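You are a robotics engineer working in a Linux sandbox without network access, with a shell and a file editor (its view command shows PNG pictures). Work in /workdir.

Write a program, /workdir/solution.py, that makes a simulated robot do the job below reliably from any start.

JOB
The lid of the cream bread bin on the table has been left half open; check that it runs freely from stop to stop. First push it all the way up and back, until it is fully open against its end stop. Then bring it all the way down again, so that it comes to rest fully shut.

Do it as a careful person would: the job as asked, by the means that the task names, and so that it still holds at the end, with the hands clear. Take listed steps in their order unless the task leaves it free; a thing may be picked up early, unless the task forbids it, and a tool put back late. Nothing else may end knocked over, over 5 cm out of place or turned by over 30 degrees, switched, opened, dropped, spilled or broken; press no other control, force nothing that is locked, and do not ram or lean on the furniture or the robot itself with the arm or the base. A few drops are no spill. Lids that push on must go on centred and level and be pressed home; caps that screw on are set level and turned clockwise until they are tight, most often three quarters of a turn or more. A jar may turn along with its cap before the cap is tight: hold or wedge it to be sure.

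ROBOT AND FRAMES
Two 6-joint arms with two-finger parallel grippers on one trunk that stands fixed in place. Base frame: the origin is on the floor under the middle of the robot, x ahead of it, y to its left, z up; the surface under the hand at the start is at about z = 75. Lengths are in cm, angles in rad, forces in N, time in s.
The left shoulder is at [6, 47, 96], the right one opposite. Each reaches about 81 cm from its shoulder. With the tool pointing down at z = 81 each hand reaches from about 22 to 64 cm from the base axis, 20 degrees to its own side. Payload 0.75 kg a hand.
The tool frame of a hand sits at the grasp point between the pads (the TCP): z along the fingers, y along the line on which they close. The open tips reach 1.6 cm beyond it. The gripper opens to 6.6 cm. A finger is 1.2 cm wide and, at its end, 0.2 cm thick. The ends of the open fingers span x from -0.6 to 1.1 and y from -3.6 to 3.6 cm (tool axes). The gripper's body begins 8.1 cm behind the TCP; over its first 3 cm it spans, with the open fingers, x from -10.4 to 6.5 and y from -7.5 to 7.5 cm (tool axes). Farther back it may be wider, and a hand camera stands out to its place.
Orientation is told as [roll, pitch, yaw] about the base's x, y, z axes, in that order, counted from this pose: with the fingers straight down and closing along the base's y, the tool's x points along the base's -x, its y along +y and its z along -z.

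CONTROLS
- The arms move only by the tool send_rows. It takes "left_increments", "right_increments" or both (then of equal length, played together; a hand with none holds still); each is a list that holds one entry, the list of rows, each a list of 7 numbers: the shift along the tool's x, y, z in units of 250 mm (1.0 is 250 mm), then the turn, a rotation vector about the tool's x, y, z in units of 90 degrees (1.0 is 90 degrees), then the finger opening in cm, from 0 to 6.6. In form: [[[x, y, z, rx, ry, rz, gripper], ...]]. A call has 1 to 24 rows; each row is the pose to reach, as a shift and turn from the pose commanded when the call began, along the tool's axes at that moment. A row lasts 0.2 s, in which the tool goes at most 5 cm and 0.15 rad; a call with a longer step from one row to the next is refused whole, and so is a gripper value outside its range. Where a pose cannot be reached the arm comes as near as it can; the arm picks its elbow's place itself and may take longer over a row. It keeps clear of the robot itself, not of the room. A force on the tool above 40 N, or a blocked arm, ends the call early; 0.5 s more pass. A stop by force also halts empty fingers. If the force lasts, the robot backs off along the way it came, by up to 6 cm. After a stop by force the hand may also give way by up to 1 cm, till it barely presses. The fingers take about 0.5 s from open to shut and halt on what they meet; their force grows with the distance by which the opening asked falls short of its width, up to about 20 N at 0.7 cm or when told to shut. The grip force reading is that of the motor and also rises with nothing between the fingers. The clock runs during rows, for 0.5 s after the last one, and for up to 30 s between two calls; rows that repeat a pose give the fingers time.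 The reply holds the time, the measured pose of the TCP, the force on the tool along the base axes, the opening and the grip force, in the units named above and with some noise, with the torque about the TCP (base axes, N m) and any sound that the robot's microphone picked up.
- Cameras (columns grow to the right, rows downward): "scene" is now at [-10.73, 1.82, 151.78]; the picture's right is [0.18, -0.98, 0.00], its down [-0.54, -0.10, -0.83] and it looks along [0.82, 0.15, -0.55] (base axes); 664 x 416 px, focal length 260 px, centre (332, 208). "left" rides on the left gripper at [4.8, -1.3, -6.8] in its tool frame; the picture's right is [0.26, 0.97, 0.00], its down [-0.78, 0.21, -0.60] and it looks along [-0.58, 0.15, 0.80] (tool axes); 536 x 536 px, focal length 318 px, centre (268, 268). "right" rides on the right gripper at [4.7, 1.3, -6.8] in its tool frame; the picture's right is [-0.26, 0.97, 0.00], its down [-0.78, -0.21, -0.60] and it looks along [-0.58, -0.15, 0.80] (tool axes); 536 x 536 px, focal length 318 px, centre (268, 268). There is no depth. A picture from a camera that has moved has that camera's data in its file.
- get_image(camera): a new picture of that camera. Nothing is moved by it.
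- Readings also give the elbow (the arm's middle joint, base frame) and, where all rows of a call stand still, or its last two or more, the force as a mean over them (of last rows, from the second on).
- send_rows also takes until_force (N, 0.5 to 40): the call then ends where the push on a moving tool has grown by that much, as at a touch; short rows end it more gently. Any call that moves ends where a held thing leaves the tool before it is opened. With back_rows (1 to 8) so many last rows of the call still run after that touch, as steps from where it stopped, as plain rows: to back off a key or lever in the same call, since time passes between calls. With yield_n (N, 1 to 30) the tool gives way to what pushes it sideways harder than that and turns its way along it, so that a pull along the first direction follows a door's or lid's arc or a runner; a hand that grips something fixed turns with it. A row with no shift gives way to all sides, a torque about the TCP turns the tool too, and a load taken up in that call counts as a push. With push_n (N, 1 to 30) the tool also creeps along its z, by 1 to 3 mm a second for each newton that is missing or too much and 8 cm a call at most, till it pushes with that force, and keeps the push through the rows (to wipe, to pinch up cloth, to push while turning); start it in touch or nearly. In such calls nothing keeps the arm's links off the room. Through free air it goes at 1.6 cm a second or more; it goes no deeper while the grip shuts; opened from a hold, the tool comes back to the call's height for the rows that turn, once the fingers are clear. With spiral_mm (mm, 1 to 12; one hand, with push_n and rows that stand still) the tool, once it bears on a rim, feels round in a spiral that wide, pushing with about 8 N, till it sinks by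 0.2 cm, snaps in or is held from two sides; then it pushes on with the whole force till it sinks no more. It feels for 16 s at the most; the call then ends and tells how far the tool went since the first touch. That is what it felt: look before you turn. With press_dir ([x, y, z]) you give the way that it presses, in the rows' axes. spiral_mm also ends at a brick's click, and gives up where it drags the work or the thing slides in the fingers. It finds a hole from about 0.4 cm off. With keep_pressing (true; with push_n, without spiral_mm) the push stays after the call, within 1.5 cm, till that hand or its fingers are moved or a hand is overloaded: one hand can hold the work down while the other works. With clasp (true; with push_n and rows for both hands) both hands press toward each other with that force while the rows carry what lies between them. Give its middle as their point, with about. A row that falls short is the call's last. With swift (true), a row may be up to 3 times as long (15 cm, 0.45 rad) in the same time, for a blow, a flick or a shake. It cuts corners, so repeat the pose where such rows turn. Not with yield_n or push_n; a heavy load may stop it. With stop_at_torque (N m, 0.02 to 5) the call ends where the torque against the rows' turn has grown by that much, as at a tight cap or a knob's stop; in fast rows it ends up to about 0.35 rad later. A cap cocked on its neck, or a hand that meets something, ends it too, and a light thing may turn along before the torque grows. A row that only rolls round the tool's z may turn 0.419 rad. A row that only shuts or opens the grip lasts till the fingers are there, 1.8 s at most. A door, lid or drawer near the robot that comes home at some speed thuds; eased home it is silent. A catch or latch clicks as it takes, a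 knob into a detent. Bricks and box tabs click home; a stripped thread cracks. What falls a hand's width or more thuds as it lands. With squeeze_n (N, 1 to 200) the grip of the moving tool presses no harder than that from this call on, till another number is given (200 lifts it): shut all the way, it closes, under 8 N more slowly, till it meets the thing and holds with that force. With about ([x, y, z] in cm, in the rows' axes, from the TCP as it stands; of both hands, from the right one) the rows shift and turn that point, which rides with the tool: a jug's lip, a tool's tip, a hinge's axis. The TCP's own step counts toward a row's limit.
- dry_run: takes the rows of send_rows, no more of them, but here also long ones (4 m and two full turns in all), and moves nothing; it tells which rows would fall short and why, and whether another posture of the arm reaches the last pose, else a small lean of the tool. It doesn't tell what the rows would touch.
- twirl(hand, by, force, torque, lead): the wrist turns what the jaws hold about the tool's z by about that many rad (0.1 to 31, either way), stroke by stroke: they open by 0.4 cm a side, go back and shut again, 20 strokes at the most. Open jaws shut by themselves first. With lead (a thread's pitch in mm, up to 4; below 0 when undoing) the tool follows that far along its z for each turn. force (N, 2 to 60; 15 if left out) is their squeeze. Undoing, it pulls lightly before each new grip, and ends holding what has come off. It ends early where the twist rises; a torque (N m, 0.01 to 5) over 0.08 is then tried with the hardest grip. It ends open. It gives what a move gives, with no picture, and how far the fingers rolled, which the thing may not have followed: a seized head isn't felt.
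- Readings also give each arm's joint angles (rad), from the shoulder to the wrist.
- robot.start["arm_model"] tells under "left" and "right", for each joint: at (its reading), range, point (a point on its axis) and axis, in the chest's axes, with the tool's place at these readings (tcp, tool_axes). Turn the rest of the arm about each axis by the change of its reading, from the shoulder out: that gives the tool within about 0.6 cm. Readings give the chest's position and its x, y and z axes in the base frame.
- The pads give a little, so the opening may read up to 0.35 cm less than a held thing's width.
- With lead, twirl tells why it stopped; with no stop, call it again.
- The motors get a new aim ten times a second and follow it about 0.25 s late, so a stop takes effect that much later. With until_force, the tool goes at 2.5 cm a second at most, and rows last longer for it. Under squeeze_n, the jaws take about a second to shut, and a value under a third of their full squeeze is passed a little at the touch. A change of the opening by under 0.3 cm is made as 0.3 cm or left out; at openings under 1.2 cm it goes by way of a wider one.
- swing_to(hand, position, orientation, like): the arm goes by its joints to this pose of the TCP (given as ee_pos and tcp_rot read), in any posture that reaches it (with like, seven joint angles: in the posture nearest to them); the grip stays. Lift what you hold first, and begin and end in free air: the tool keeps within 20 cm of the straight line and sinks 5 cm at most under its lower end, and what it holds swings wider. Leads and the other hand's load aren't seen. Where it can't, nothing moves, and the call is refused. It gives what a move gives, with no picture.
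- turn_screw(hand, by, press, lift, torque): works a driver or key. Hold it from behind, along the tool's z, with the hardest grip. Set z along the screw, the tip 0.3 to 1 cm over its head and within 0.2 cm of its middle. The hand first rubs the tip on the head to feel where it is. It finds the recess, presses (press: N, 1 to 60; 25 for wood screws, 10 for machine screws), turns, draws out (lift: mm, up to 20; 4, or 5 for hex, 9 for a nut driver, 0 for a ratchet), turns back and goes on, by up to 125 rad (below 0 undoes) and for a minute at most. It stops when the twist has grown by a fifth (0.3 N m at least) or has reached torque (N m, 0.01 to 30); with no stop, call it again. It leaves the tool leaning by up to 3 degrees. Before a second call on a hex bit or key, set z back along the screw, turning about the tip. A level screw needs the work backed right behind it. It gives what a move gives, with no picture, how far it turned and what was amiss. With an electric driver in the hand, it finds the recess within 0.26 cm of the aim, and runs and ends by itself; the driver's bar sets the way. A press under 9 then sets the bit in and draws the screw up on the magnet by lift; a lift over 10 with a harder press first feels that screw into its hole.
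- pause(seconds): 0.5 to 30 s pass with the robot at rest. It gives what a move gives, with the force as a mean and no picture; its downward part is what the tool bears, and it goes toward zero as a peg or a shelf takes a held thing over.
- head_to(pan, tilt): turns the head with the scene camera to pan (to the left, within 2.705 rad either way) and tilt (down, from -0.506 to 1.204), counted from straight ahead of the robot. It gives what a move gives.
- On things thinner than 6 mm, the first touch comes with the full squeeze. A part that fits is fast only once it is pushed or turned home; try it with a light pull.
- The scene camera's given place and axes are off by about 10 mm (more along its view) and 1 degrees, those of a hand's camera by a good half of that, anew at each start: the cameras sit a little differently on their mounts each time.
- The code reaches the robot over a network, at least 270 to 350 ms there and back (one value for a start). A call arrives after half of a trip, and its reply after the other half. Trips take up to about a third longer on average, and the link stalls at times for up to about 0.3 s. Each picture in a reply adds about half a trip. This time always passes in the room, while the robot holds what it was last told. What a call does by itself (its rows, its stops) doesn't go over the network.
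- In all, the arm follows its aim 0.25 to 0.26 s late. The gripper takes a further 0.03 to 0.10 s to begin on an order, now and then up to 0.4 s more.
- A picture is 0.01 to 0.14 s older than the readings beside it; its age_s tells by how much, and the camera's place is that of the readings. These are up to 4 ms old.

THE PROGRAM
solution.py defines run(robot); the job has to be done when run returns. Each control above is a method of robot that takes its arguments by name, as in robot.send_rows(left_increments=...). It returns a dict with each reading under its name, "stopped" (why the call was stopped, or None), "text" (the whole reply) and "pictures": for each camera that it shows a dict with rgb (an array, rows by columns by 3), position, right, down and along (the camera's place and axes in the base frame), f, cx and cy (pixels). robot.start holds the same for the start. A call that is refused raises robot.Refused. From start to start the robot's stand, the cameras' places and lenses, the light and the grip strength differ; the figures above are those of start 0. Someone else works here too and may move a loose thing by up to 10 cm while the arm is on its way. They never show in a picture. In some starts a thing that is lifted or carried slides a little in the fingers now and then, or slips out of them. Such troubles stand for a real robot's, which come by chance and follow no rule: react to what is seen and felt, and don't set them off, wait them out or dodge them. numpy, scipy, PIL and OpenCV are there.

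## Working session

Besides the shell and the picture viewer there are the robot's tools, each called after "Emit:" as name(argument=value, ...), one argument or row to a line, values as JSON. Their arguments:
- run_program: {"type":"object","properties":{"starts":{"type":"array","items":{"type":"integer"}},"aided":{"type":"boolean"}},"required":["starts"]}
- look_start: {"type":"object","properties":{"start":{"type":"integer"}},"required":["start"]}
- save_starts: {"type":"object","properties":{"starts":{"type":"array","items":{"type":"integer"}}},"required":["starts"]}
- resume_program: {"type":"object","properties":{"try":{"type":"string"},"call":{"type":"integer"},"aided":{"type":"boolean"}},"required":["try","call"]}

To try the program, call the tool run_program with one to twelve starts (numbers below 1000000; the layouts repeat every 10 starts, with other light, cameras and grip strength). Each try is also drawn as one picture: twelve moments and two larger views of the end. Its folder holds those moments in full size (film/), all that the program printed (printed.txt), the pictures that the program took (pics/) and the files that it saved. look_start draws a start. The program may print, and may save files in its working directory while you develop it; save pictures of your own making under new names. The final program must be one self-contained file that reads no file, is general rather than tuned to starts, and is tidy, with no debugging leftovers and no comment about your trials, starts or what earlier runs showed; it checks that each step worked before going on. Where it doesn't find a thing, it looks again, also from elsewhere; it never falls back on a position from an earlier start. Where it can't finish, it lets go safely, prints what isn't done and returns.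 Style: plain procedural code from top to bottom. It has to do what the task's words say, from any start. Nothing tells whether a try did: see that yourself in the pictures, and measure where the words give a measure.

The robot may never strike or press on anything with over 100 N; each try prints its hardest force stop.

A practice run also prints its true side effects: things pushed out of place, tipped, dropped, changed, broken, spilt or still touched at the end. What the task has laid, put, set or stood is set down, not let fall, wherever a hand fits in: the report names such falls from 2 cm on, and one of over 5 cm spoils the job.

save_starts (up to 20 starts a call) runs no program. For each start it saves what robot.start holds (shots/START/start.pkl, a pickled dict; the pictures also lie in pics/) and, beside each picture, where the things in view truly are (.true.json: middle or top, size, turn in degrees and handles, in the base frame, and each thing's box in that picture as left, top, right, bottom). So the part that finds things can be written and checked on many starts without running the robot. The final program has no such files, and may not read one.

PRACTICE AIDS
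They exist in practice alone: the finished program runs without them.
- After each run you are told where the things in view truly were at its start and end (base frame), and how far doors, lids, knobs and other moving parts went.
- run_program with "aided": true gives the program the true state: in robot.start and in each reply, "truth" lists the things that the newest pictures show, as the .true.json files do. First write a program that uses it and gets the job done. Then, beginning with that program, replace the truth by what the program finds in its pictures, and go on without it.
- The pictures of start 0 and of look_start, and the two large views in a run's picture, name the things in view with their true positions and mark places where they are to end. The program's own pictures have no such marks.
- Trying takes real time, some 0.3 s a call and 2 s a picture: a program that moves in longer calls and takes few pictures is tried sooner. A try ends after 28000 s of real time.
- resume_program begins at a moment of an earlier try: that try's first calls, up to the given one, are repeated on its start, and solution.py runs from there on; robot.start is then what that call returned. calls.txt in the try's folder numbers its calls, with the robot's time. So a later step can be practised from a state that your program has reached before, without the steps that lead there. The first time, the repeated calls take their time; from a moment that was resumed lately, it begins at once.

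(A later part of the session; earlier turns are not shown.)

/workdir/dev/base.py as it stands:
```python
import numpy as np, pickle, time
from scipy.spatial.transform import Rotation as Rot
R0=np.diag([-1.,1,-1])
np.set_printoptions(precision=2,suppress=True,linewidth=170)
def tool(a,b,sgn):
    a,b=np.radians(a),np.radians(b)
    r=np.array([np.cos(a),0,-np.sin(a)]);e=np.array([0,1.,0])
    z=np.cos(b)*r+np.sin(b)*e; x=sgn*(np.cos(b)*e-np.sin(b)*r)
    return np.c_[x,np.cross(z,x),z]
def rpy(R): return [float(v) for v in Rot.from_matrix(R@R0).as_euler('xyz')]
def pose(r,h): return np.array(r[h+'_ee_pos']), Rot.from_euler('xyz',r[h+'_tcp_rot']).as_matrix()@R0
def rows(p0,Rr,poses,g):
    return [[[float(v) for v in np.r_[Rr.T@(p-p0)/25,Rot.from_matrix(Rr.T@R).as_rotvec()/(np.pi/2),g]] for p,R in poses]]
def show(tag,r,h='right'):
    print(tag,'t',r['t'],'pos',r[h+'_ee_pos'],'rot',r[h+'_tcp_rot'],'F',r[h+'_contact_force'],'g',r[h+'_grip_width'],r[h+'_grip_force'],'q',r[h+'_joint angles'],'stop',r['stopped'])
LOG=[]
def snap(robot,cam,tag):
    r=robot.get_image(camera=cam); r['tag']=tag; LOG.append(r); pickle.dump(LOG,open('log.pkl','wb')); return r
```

View /workdir/pics/a.png

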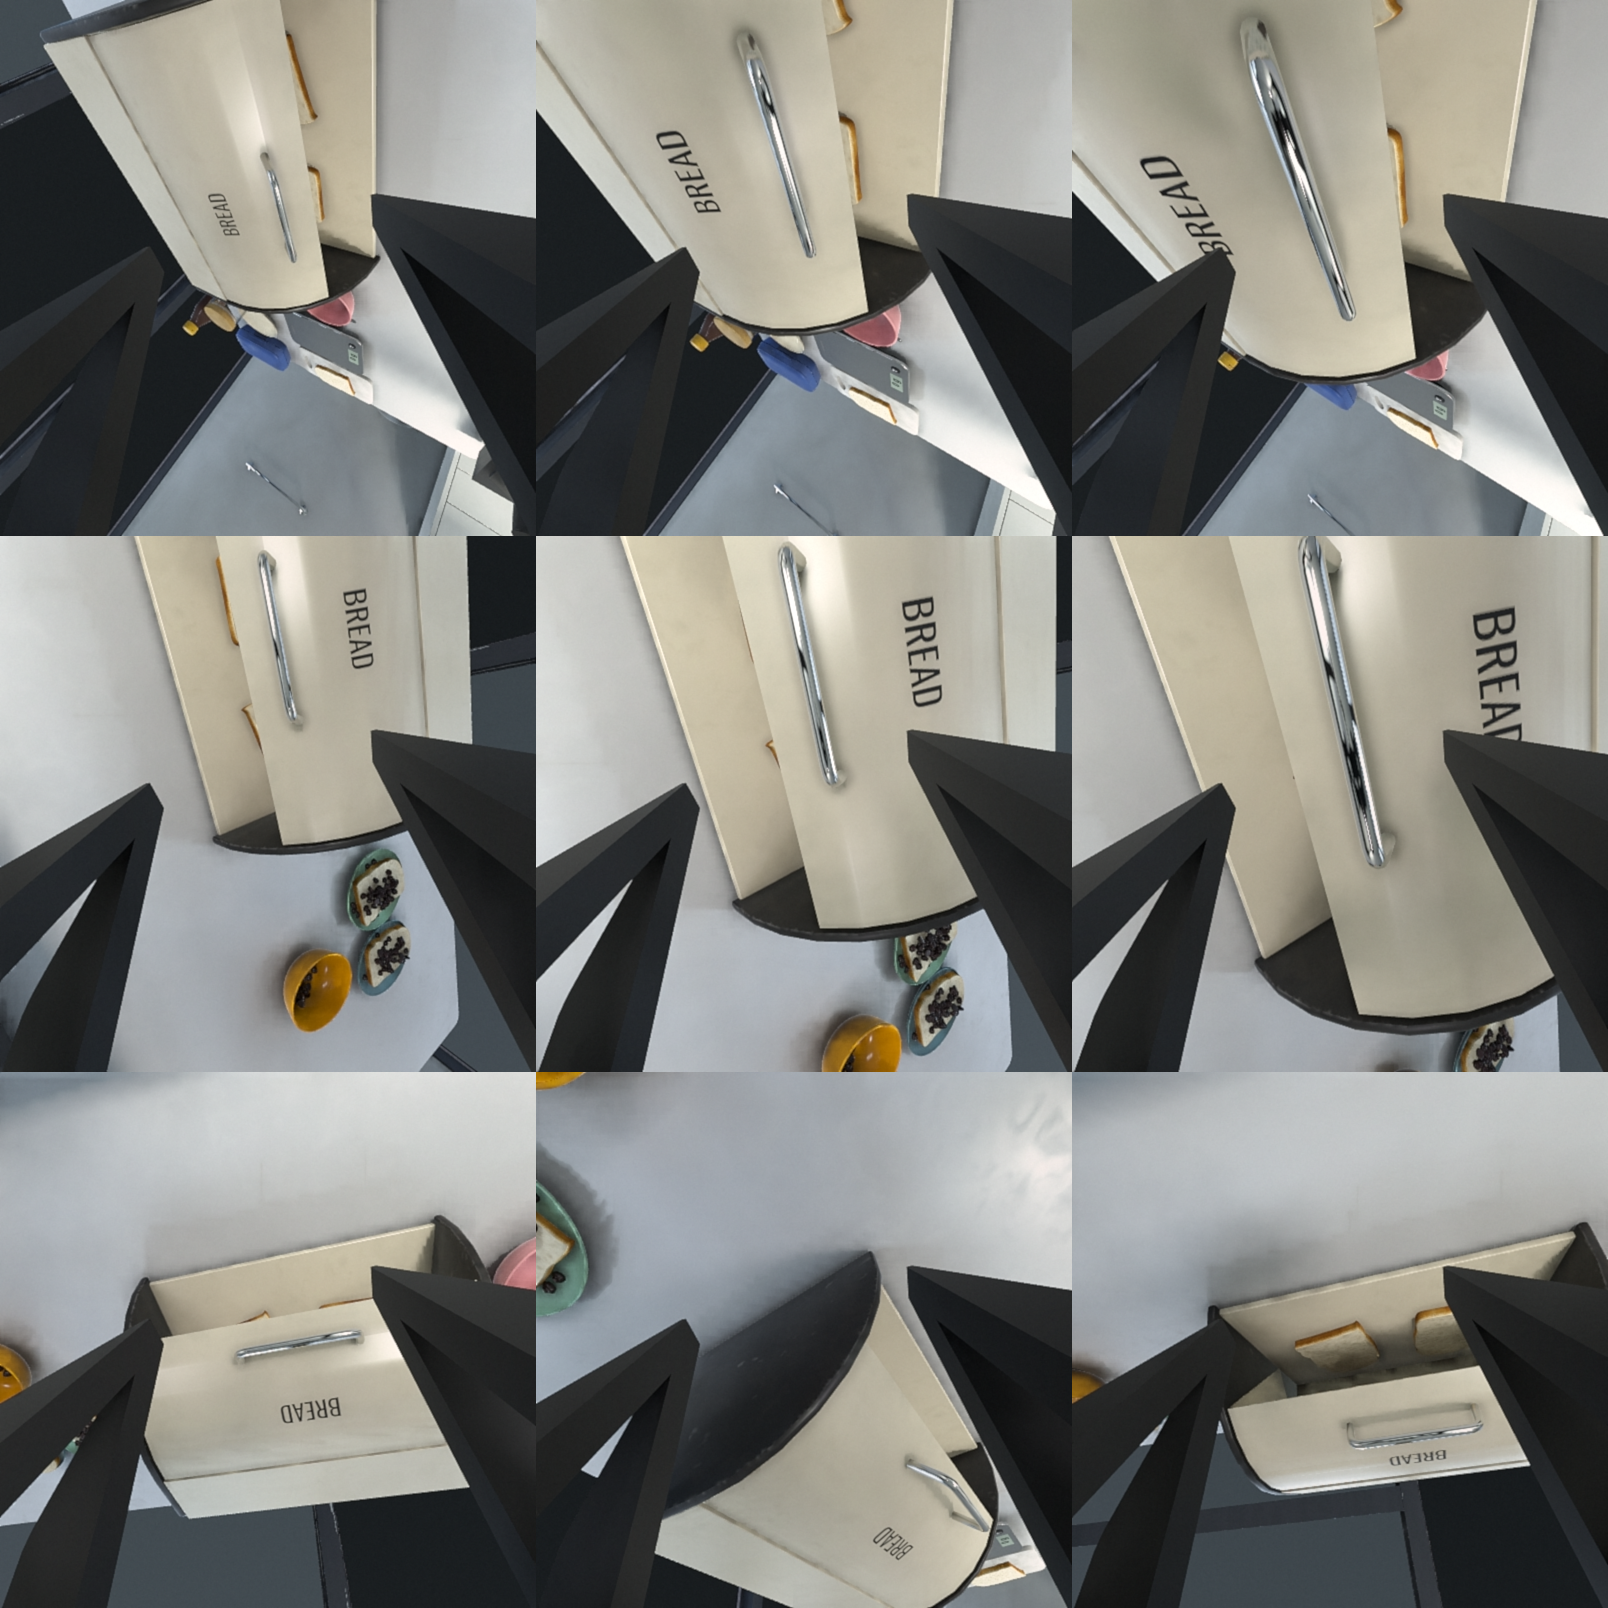

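View /workdir/pics/b.png

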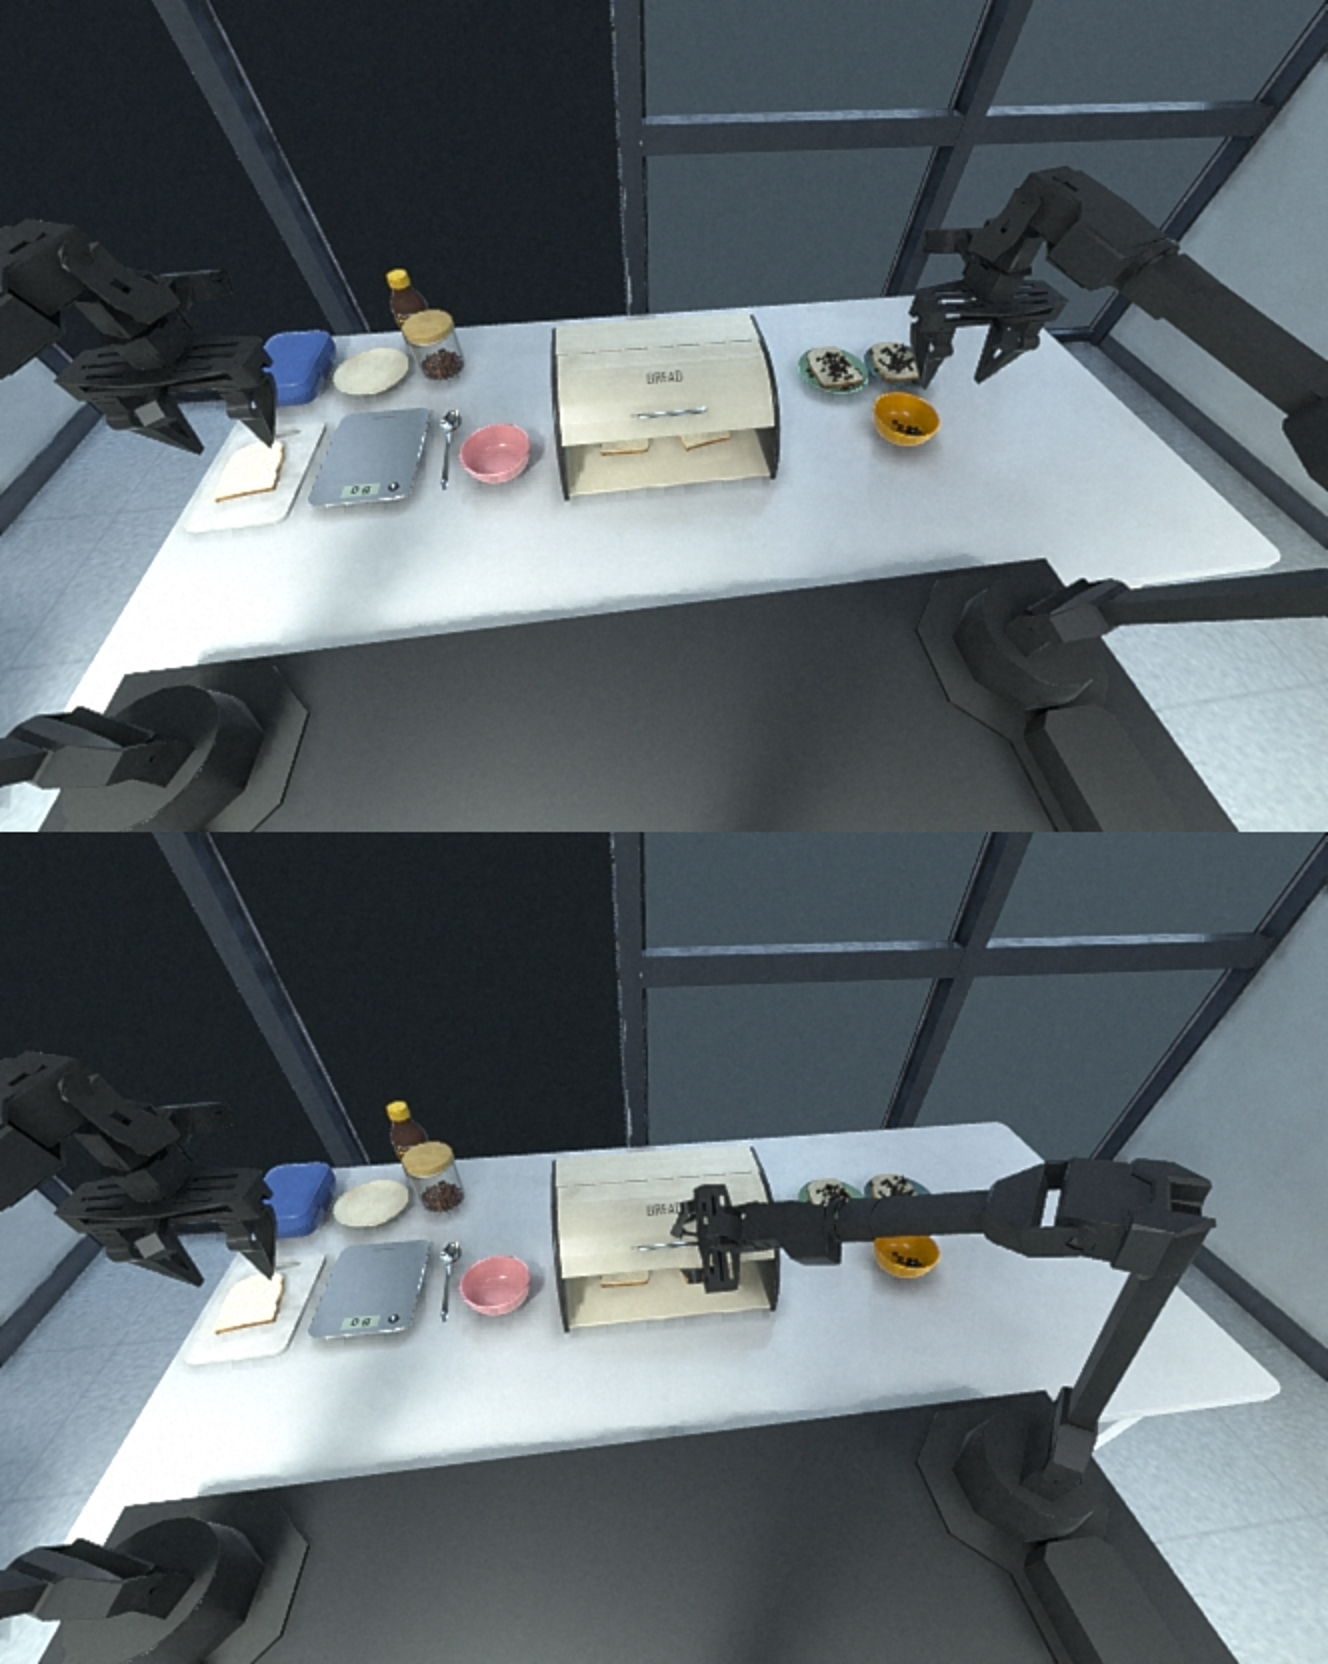

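View /workdir/runs/002_start0/film.png

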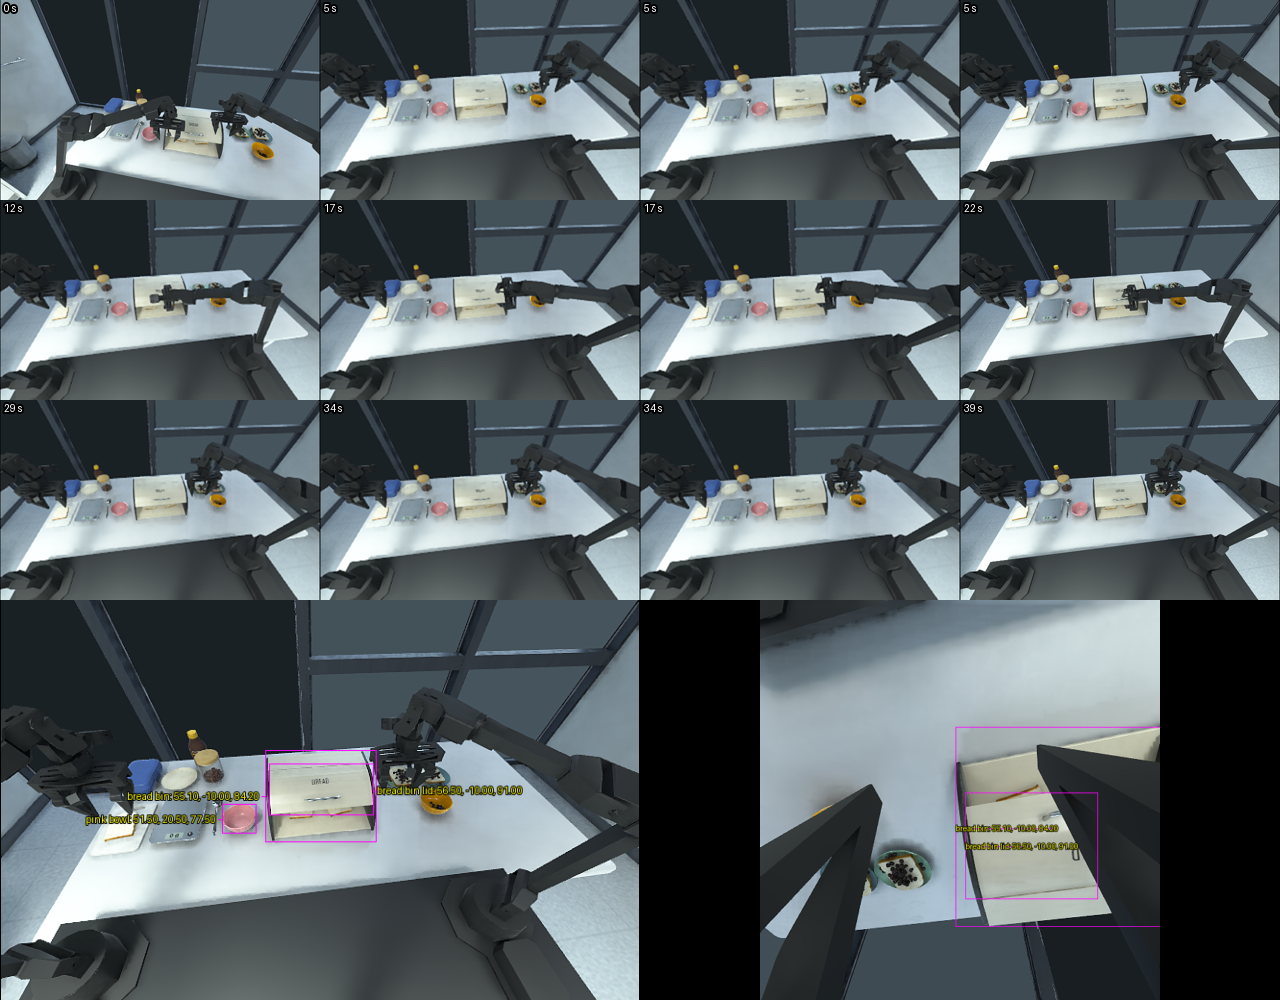

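```bash
cd /workdir; cat dev/base.py > solution.py; cat >> solution.py <<'EOF'
def tr(r):
    d={t['name']:t for t in r['truth']}
    l=d.get('bread bin lid',{});b=d.get('bread bin',{})
    return l.get('now'),l.get('handles'),b.get('centre'),b.get('yaw'),b.get('tilt')
def run(robot):
    s=robot.start
    lid=[t for t in s['truth'] if t['name']=='bread bin lid'][0]
    piv=np.array(lid['pivot'])
    r=robot.swing_to(hand='left',position=[28,38,112],orientation=[0,0,0])
    r=robot.swing_to(hand='right',position=[28,-40,112],orientation=[0,0,0]); show('park',r)
    r=robot.head_to(pan=-0.13,tilt=0.8)
    r=snap(robot,'scene','scene')
    def H(a):
        th=np.radians(12.2+a); return piv+20.6*np.array([-np.cos(th),0,np.sin(th)])+[0,-1,0]
    R=tool(48,10,-1)
    cmd=H(35)-10*R[:,2]
    r=robot.swing_to(hand='right',position=list(map(float,cmd)),orientation=rpy(R))
    snap(robot,'right','pre')
    def go(ps,g,**k):
        nonlocal cmd
        r=robot.send_rows(right_increments=rows(cmd,R,[(p,R) for p in ps],g),**k); cmd=ps[-1]
        p,_=pose(r,'right')
        print('  cmd',cmd,'meas-cmd',p-cmd,'ang %.1f rad %.2f'%(np.degrees(np.arctan2(p[2]-piv[2],piv[0]-p[0]))-12.2,np.hypot(p[2]-piv[2],p[0]-piv[0])),'F',r['right_contact_force'],'g',r['right_grip_width'],r['right_grip_force'],r['stopped'],tr(r),[l for l in r['text'].split('\n') if ':' not in l or 'sound' in l],list(r['pictures']))
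        return r
    off=np.array([0.4,0.4,0.7])
    r=go(list(np.linspace(cmd,H(35)+off-3*R[:,2],6)[1:]),4.0)
    snap(robot,'right','near')
    r=go(list(np.linspace(cmd,H(35)+off+0.3*R[:,2],6)[1:]),4.0)
    snap(robot,'right','at')
    r=go([cmd]*3,0.0); print(r['text'])
    snap(robot,'right','grip')
    a=35
    for b in [40,45,50,55,60,65,70,74,78,80,82,84,86,88]:
        print(b); r=go([H(x)+[0,0,0.4] for x in np.linspace(a,b,4)[1:]],0.0); a=b
        if b in (60,78,88): snap(robot,'right','up%d'%b); snap(robot,'scene','sup%d'%b)
        if r['stopped']: print(r['text']); return
    for b in [80,70,60,50,40,30,20,10,5,2,0,-2,-4,-6,-8]:
        print(b); r=go([H(x)+[0,0,0.4] for x in np.linspace(a,b,5)[1:]],0.0); a=b
        if b in (20,-8): snap(robot,'right','dn%d'%b); snap(robot,'scene','sdn%d'%b)
        if r['stopped']: print(r['text']); return
    r=go([H(0)+[0,0,0.4]]*2,0.0)
    r=go([cmd]*3,2.5)
    r=go(list(np.linspace(cmd,cmd-10*R[:,2],8)[1:]),2.5)
    r=go([cmd]*3,6.6)
    snap(robot,'right','end')
    r=robot.swing_to(hand='right',position=[28,-40,112],orientation=[0,0,0])
    r=snap(robot,'scene','send')
EOF
```

```text
(no output)
```

Emit:
run_program(
  starts=[0],
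  aided=true,
)

```text
start 0: the program ran to its end; ended at 79 s after 58 calls; force stops 0; side effects: none; picture: runs/003_start0/film.png
truly, at the start (base frame, cm): bread bin lid middle [56.5, -10.0, 91.0], turned to 35.0 degrees (shut 0.0, open 78.0); bread bin middle [55.1, -10.0, 84.2], turned -90.0 degrees; bread slice middle [56.3, -17.1, 76.6]; pink bowl middle [51.5, 20.5, 77.5], turned -90.0 degrees; bread slice middle [56.1, -2.7, 76.6]
truly, at the end (base frame, cm): bread bin lid middle [47.5, -10.8, 86.6], turned to -0.0 degrees (shut 0.0, open 78.0); chocolate chip middle [47.8, -58.4, 77.3], turned -26.0 degrees; chocolate chip middle [47.6, -57.2, 76.4], turned -18.0 degrees; chocolate chip middle [48.4, -57.7, 76.9], turned 67.0 degrees; chocolate chip middle [48.9, -54.8, 76.0], turned -25.0 degrees; chocolate chip middle [50.2, -53.3, 76.0], turned -33.0 degrees; yellow bowl middle [50.6, -56.3, 77.5], turned -90.0 degrees; chocolate chip middle [50.2, -56.2, 75.9], turned -179.0 degrees; pink bowl middle [51.5, 20.5, 77.5], turned -90.0 degrees
truly, parts that move: bread bin lid turns from 0 (shut) to 78 (open) degrees: 35 at the start, -0 to 78 on the way, -0 at the end; kitchen scale tare button slides from 0 (shut) to 2 (open) mm: -0 at the start, -0 to -0 on the way, -0 at the end
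 -0.13 -2.03] ang 26.4 rad 19.57 F [14.3, 19.2, -7.6] g 0.26 19.8 None (28.3, [[43.6, -10.3, 89.3]], [54.9, -10.2, 84.2], -89.0, 0) [] []
20
  cmd [ 42.07 -11.    87.38] meas-cmd [ 0.41 -0.55 -0.84] ang 19.6 rad 20.02 F [10.8, 8.1, -0.8] g 0.26 19.4 None (22.4, [[41.9, -10.7, 87.6]], [54.5, -10.4, 84.2], -88.0, 0) [] []
10
  cmd [ 40.43 -11.    84.18] meas-cmd [ 0.46 -0.63 -0.15] ang 11.1 rad 20.27 F [4.0, 0.3, 5.2] g 0.26 20.0 None (14.2, [[40.4, -10.8, 85.1]], [54.4, -10.4, 84.2], -88.0, 0) [] []
5
  cmd [ 39.82 -11.    82.49] meas-cmd [ 0.31 -0.69 -0.32] ang 5.5 rad 20.33 F [-1.0, -2.8, 7.7] g 0.24 19.3 None (8.7, [[39.6, -10.8, 83.3]], [54.4, -10.4, 84.2], -88.0, 0) [] []
2
  cmd [ 39.53 -11.    81.45] meas-cmd [ 0.22 -0.72 -0.32] ang 2.4 rad 20.41 F [-1.0, -2.3, 7.4] g 0.24 20.0 None (5.7, [[39.2, -10.8, 82.3]], [54.4, -10.4, 84.2], -88.0, 0) [] []
0
  cmd [ 39.37 -11.    80.75] meas-cmd [ 0.14 -0.73 -0.49] ang -0.2 rad 20.44 F [-1.9, -3.8, 7.4] g 0.24 19.5 None (3.3, [[39.0, -10.8, 81.5]], [54.4, -10.4, 84.2], -88.0, 0) [] []
-2
  cmd [ 39.23 -11.    80.05] meas-cmd [ 0.11 -0.74 -0.45] ang -2.1 rad 20.48 F [-2.0, -3.1, 6.9] g 0.24 19.8 None (1.3, [[38.8, -10.9, 80.8]], [54.4, -10.4, 84.2], -88.0, 0) [] []
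-4
  cmd [ 39.11 -11.    79.34] meas-cmd [ 0.17 -0.71 -0.27] ang -3.6 rad 20.45 F [-2.9, -5.6, 9.5] g 0.24 20.1 None (-0.0, [[38.7, -10.9, 80.3]], [54.4, -10.4, 84.2], -88.0, 0) [] []
-6
  cmd [ 39.02 -11.    78.62] meas-cmd [ 0.38 -0.59  0.31] ang -3.9 rad 20.31 F [-4.2, -12.7, 14.9] g 0.2 20.1 None (-0.0, [[38.7, -10.9, 80.3]], [54.4, -10.4, 84.2], -88.0, 0) [] []
-8
  cmd [ 38.96 -11.    77.91] meas-cmd [ 0.65 -0.46  0.83] ang -4.4 rad 20.08 F [-3.0, -11.9, 17.1] g 0.15 20.2 None (-0.0, [[38.7, -10.9, 80.3]], [54.4, -10.4, 84.2], -88.0, 0) [] []
  cmd [ 39.37 -11.    80.75] meas-cmd [-0.11 -0.84 -2.01] ang -4.5 rad 20.42 F [7.0, 5.9, -13.4] g 0.14 19.8 None (0.0, [[38.4, -11.2, 80.3]], [54.1, -10.6, 84.2], -88.0, 0) [] []
  cmd [ 39.37 -11.    80.75] meas-cmd [-0.39 -0.68 -1.98] ang -4.5 rad 20.71 F [1.7, 5.6, -9.1] g 2.52 0.0 None (-0.0, [[38.4, -11.2, 80.3]], [54.1, -10.6, 84.2], -88.0, 0) [] []
  cmd [ 32.78 -12.74  88.07] meas-cmd [ 0.05 -0.16 -1.44] ang 9.5 rad 28.71 F [6.7, 10.7, -8.0] g 2.53 0.0 None (-0.0, [[38.4, -11.2, 80.3]], [54.1, -10.6, 84.2], -88.0, 0) [] []
  cmd [ 32.78 -12.74  88.07] meas-cmd [ 0.07 -0.15 -1.4 ] ang 9.6 rad 28.71 F [1.0, 0.3, 0.9] g 6.6 0.0 None (-0.0, [[38.4, -11.2, 80.3]], [54.1, -10.6, 84.2], -88.0, 0) [] []
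```

```bash
cd /workdir; cat runs/003_start0/printed.txt | head -75 | cut -c1-220; python3 -c "
import pickle,numpy as np
from PIL import Image
L=pickle.load(open('runs/003_start0/log.pkl','rb'))
print([(r['tag'],list(r['pictures'])) for r in L])
ims=[r['pictures']['right']['rgb'] for r in L if 'right' in r['pictures']]
ims+=[ims[0]*0]*2
Image.fromarray(np.vstack([np.hstack(ims[i*4:i*4+4]) for i in range(3)])).save(f'pics/a.png')
ims=[r['pictures']['scene']['rgb'][100:300,230:450] for r in L if 'scene' in r['pictures']][1:]
Image.fromarray(np.vstack([np.hstack(ims[:3]),np.hstack(ims[3:6])])).resize((1980,1200),Image.BICUBIC).save(f'pics/b.png')
"
```

```text
park t 3.5 pos [28.44, -39.74, 111.58] rot [-0.004, 0.017, -0.002] F [9.4, 3.9, 6.8] g 6.6 0.0 q [0.311, -0.379, 0.0, 1.766, 0.002, 1.772, 0.312] stop None
  cmd [ 43.93 -11.12  94.01] meas-cmd [-0.47 -0.33 -0.76] ang 34.9 rad 23.56 F [-8.8, -9.5, 1.9] g 4.0 0.0 None (35.0, [[45.5, -10.0, 91.1]], [55.1, -10.0, 84.2], -90.0, 0) [] []
  cmd [ 46.1  -10.55  91.6 ] meas-cmd [-0.41 -0.31 -0.78] ang 34.8 rad 20.26 F [-9.9, -10.4, 3.0] g 4.0 0.1 None (35.0, [[45.5, -10.0, 91.1]], [55.1, -10.0, 84.2], -90.0, 0) [] []
  cmd [ 46.1  -10.55  91.6 ] meas-cmd [-0.35 -0.18 -0.8 ] ang 34.9 rad 20.20 F [-9.7, -10.7, 0.5] g 0.44 19.3 None (35.7, [[45.7, -10.0, 91.2]], [55.1, -10.0, 84.2], -90.0, 0) [] []
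t: 15.4
left_ee_pos: [28.33, 37.83, 111.51]
left_tcp_rot: [0.007, 0.016, 0.002]
left_contact_force: [9.3, -5.4, 5.6]
left_mean force: [9.49, -5.09, 5.28]
left_ft_torque: [-0.06, -0.38, 0.09]
left_grip_width: 6.6
left_grip_force: 0.1
left_joint angles: [0.389, -0.361, 0.0, 1.754, 0.0, 1.766, 0.389]
left_elbow: [1.29, 48.91, 126.2]
right_ee_pos: [45.75, -10.73, 90.8]
right_tcp_rot: [-0.726, -0.115, 1.684]
right_contact_force: [-9.7, -10.7, 0.5]
right_mean force: [-10.12, -10.66, 1.46]
right_ft_torque: [-0.1, -0.05, -0.11]
right_grip_width: 0.44
right_grip_force: 19.3
right_joint angles: [0.89, 0.394, 0.0, 1.73, -0.853, 0.565, -0.117]
right_elbow: [16.7, -33.8, 121.42]
right joints allow a turn about the tool's z of: [3.142, -2.967]
chest position: [0.01, -0.01, 96.01]
chest axes: [[1.0, 0.0, 0.0], [0.0, 1.0, 0.0], [0.0, 0.0, 1.0]]
head pan, tilt: [-0.131, 0.801]
40
  cmd [ 46.87 -11.    92.68] meas-cmd [-0.93  0.25 -1.73] ang 35.6 rad 20.18 F [-9.2, -5.1, -5.1] g 0.44 19.7 None (36.3, [[45.9, -10.0, 91.4]], [55.1, -10.0, 84.2], -90.0, 0) [] []
45
  cmd [ 48.34 -11.    93.72] meas-cmd [-0.86  0.2  -1.45] ang 41.3 rad 20.23 F [-10.8, -8.3, -5.4] g 0.44 20.0 None (42.0, [[47.4, -10.0, 92.6]], [55.1, -10.0, 84.2], -90.0, 0) [] []
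50
  cmd [ 49.89 -11.    94.62] meas-cmd [-0.75  0.23 -1.24] ang 47.0 rad 20.23 F [-13.0, -10.8, -3.5] g 0.44 20.3 None (47.4, [[49.0, -10.0, 93.7]], [55.1, -10.0, 84.2], -90.0, 0) [] []
55
  cmd [ 51.52 -11.    95.39] meas-cmd [-0.66  0.23 -1.1 ] ang 52.5 rad 20.23 F [-14.2, -12.0, -3.2] g 0.44 19.7 None (52.9, [[50.8, -10.0, 94.6]], [55.1, -10.0, 84.2], -90.0, 0) [] []
60
  cmd [ 53.2  -11.    96.01] meas-cmd [-0.69  0.22 -1.06] ang 57.6 rad 20.20 F [-15.4, -11.7, -2.5] g 0.44 20.0 None (57.7, [[52.4, -10.0, 95.3]], [55.1, -10.0, 84.2], -90.0, 0) [] []
65
  cmd [ 54.94 -11.    96.49] meas-cmd [-0.64  0.23 -1.01] ang 62.9 rad 20.16 F [-15.2, -11.0, -1.3] g 0.44 20.6 None (62.8, [[54.1, -10.0, 95.9]], [55.1, -10.0, 84.2], -90.0, 0) [] []
70
  cmd [ 56.7  -11.    96.81] meas-cmd [-0.59  0.24 -0.95] ang 68.1 rad 20.15 F [-17.4, -11.7, -1.9] g 0.42 19.7 None (67.9, [[55.9, -10.0, 96.2]], [55.1, -10.0, 84.2], -90.0, 0) [] []
74
  cmd [ 58.13 -11.    96.95] meas-cmd [-0.61  0.24 -0.9 ] ang 72.2 rad 20.15 F [-17.1, -12.4, -2.3] g 0.42 20.3 None (71.7, [[57.2, -10.0, 96.4]], [55.1, -10.0, 84.2], -90.0, 0) [] []
78
  cmd [ 59.57 -11.    97.  ] meas-cmd [-0.49  0.25 -0.84] ang 76.6 rad 20.16 F [-17.8, -12.7, -2.0] g 0.41 20.4 None (75.9, [[58.8, -10.0, 96.5]], [55.1, -10.0, 84.2], -90.0, 0) [] []
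80
  cmd [ 60.29 -11.    96.98] meas-cmd [-0.45  0.26 -0.83] ang 78.8 rad 20.15 F [-21.7, -15.5, -1.0] g 0.41 19.4 None (78.0, [[59.5, -10.0, 96.6]], [55.1, -10.0, 84.2], -90.0, 0) [] []
82
  cmd [ 61.01 -11.    96.94] meas-cmd [-0.54  0.25 -0.61] ang 80.5 rad 20.35 F [-24.9, -17.5, 0.5] g 0.41 20.1 None (78.0, [[60.1, -10.0, 96.8]], [55.3, -10.0, 84.6], -90.0, 2) [] []
84
  cmd [ 61.72 -11.    96.88] meas-cmd [-0.53  0.24 -0.32] ang 82.5 rad 20.63 F [-24.9, -16.8, 0.9] g 0.39 19.5 None (78.0, [[60.8, -10.0, 97.0]], [55.6, -10.0, 85.0], -90.0, 3) [] []
86
  cmd [ 62.44 -11.    96.79] meas-cmd [-0.45  0.28  0.02] ang 84.6 rad 20.96 F [-26.1, -16.6, 1.4] g 0.39 19.8 None (78.0, [[61.6, -10.0, 97.2]], [56.0, -10.0, 85.4], -90.0, 5) [] []
88
  cmd [ 63.15 -11.    96.67] meas-cmd [-0.39  0.27  0.31] ang 86.6 rad 21.23 F [-24.5, -16.8, 3.5] g 0.37 20.1 None (78.0, [[62.3, -10.0, 97.4]], [56.3, -10.0, 85.8], -90.0, 7) [] []
80
  cmd [ 60.29 -11.    96.98] meas-cmd [-0.11  0.31 -1.21] ang 79.8 rad 19.78 F [15.2, 14.6, 8.5] g 0.31 19.7 None (78.0, [[59.5, -10.0, 96.6]], [55.1, -10.0, 84.2], -90.0, 0) [] []
70
  cmd [ 56.7  -11.    96.81] meas-cmd [ 0.16  0.29 -1.39] ang 70.1 rad 19.60 F [16.6, 16.6, 4.5] g 0.31 19.8 None (68.7, [[56.2, -10.0, 96.3]], [55.1, -10.0, 84.2], -90.0, 0) [] []
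60
  cmd [ 53.2  -11.    96.01] meas-cmd [-0.05  0.29 -1.64] ang 58.7 rad 19.44 F [15.0, 16.5, 2.5] g 0.29 20.1 None (58.1, [[52.5, -10.0, 95.3]], [55.1, -10.0, 84.2], -90.0, 0) [] []
50
  cmd [ 49.89 -11.    94.62] meas-cmd [-0.11  0.23 -1.87] ang 47.7 rad 19.37 F [14.2, 17.6, -0.3] g 0.27 19.7 None (47.7, [[49.1, -10.0, 93.8]], [55.1, -10.0, 84.2], -90.0, 0) [] []
40
  cmd [ 46.87 -11.    92.68] meas-cmd [-0.17  0.2  -2.18] ang 36.4 rad 19.34 F [16.0, 20.0, -6.5] g 0.27 19.9 None (37.2, [[46.1, -10.0, 91.6]], [55.1, -10.0, 84.2], -90.0, 0) [] []
30
  cmd [ 44.24 -11.    90.24] meas-cmd [-0.03 -0.13 -2.03] ang 26.4 rad 19.57 F [14.3, 19.2, -7.6] g 0.26 19.8 None (28.3, [[43.6, -10.3, 89.3]], [54.9, -10.2, 84.2], -89.0, 0) [] []
20
  cmd [ 42.07 -11.    87.38] meas-cmd [ 0.41 -0.55 -0.84] ang 19.6 rad 20.02 F [10.8, 8.1, -0.8] g 0.26 19.4 None (22.4, [[41.9, -10.7, 87.6]], [54.5, -10.4, 84.2], -88.0, 0) [] []
10
  cmd [ 40.43 -11.    84.18] meas-cmd [ 0.46 -0.63 -0.15] ang 11.1 rad 20.27 F [4.0, 0.3, 5.2] g 0.26 20.0 None (14.2, [[40.4, -10.8, 85.1]], [54.4, -10.4, 84.2], -88.0, 0) [] []
5
  cmd [ 39.82 -11.    82.49] meas-cmd [ 0.31 -0.69 -0.32] ang 5.5 rad 20.33 F [-1.0, -2.8, 7.7] g 0.24 19.3 None (8.7, [[39.6, -10.8, 83.3]], [54.4, -10.4, 84.2], -88.0, 0) [] []
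2
  cmd [ 39.53 -11.    81.45] meas-cmd [ 0.22 -0.72 -0.32] ang 2.4 rad 20.41 F [-1.0, -2.3, 7.4] g 0.24 20.0 None (5.7, [[39.2, -10.8, 82.3]], [54.4, -10.4, 84.2], -88.0, 0) [] []
[('scene', ['scene']), ('pre', ['right']), ('near', ['right']), ('at', ['right']), ('grip', ['right']), ('up60', ['right']), ('sup60', ['scene']), ('up78', ['right']), ('sup78', ['scene']), ('up88', ['right']), ('sup88', ['scene']), ('dn20', ['right']), ('sdn20', ['scene']), ('dn-8', ['right']), ('sdn-8', ['scene']), ('end', ['right']), ('send', ['scene'])]
```

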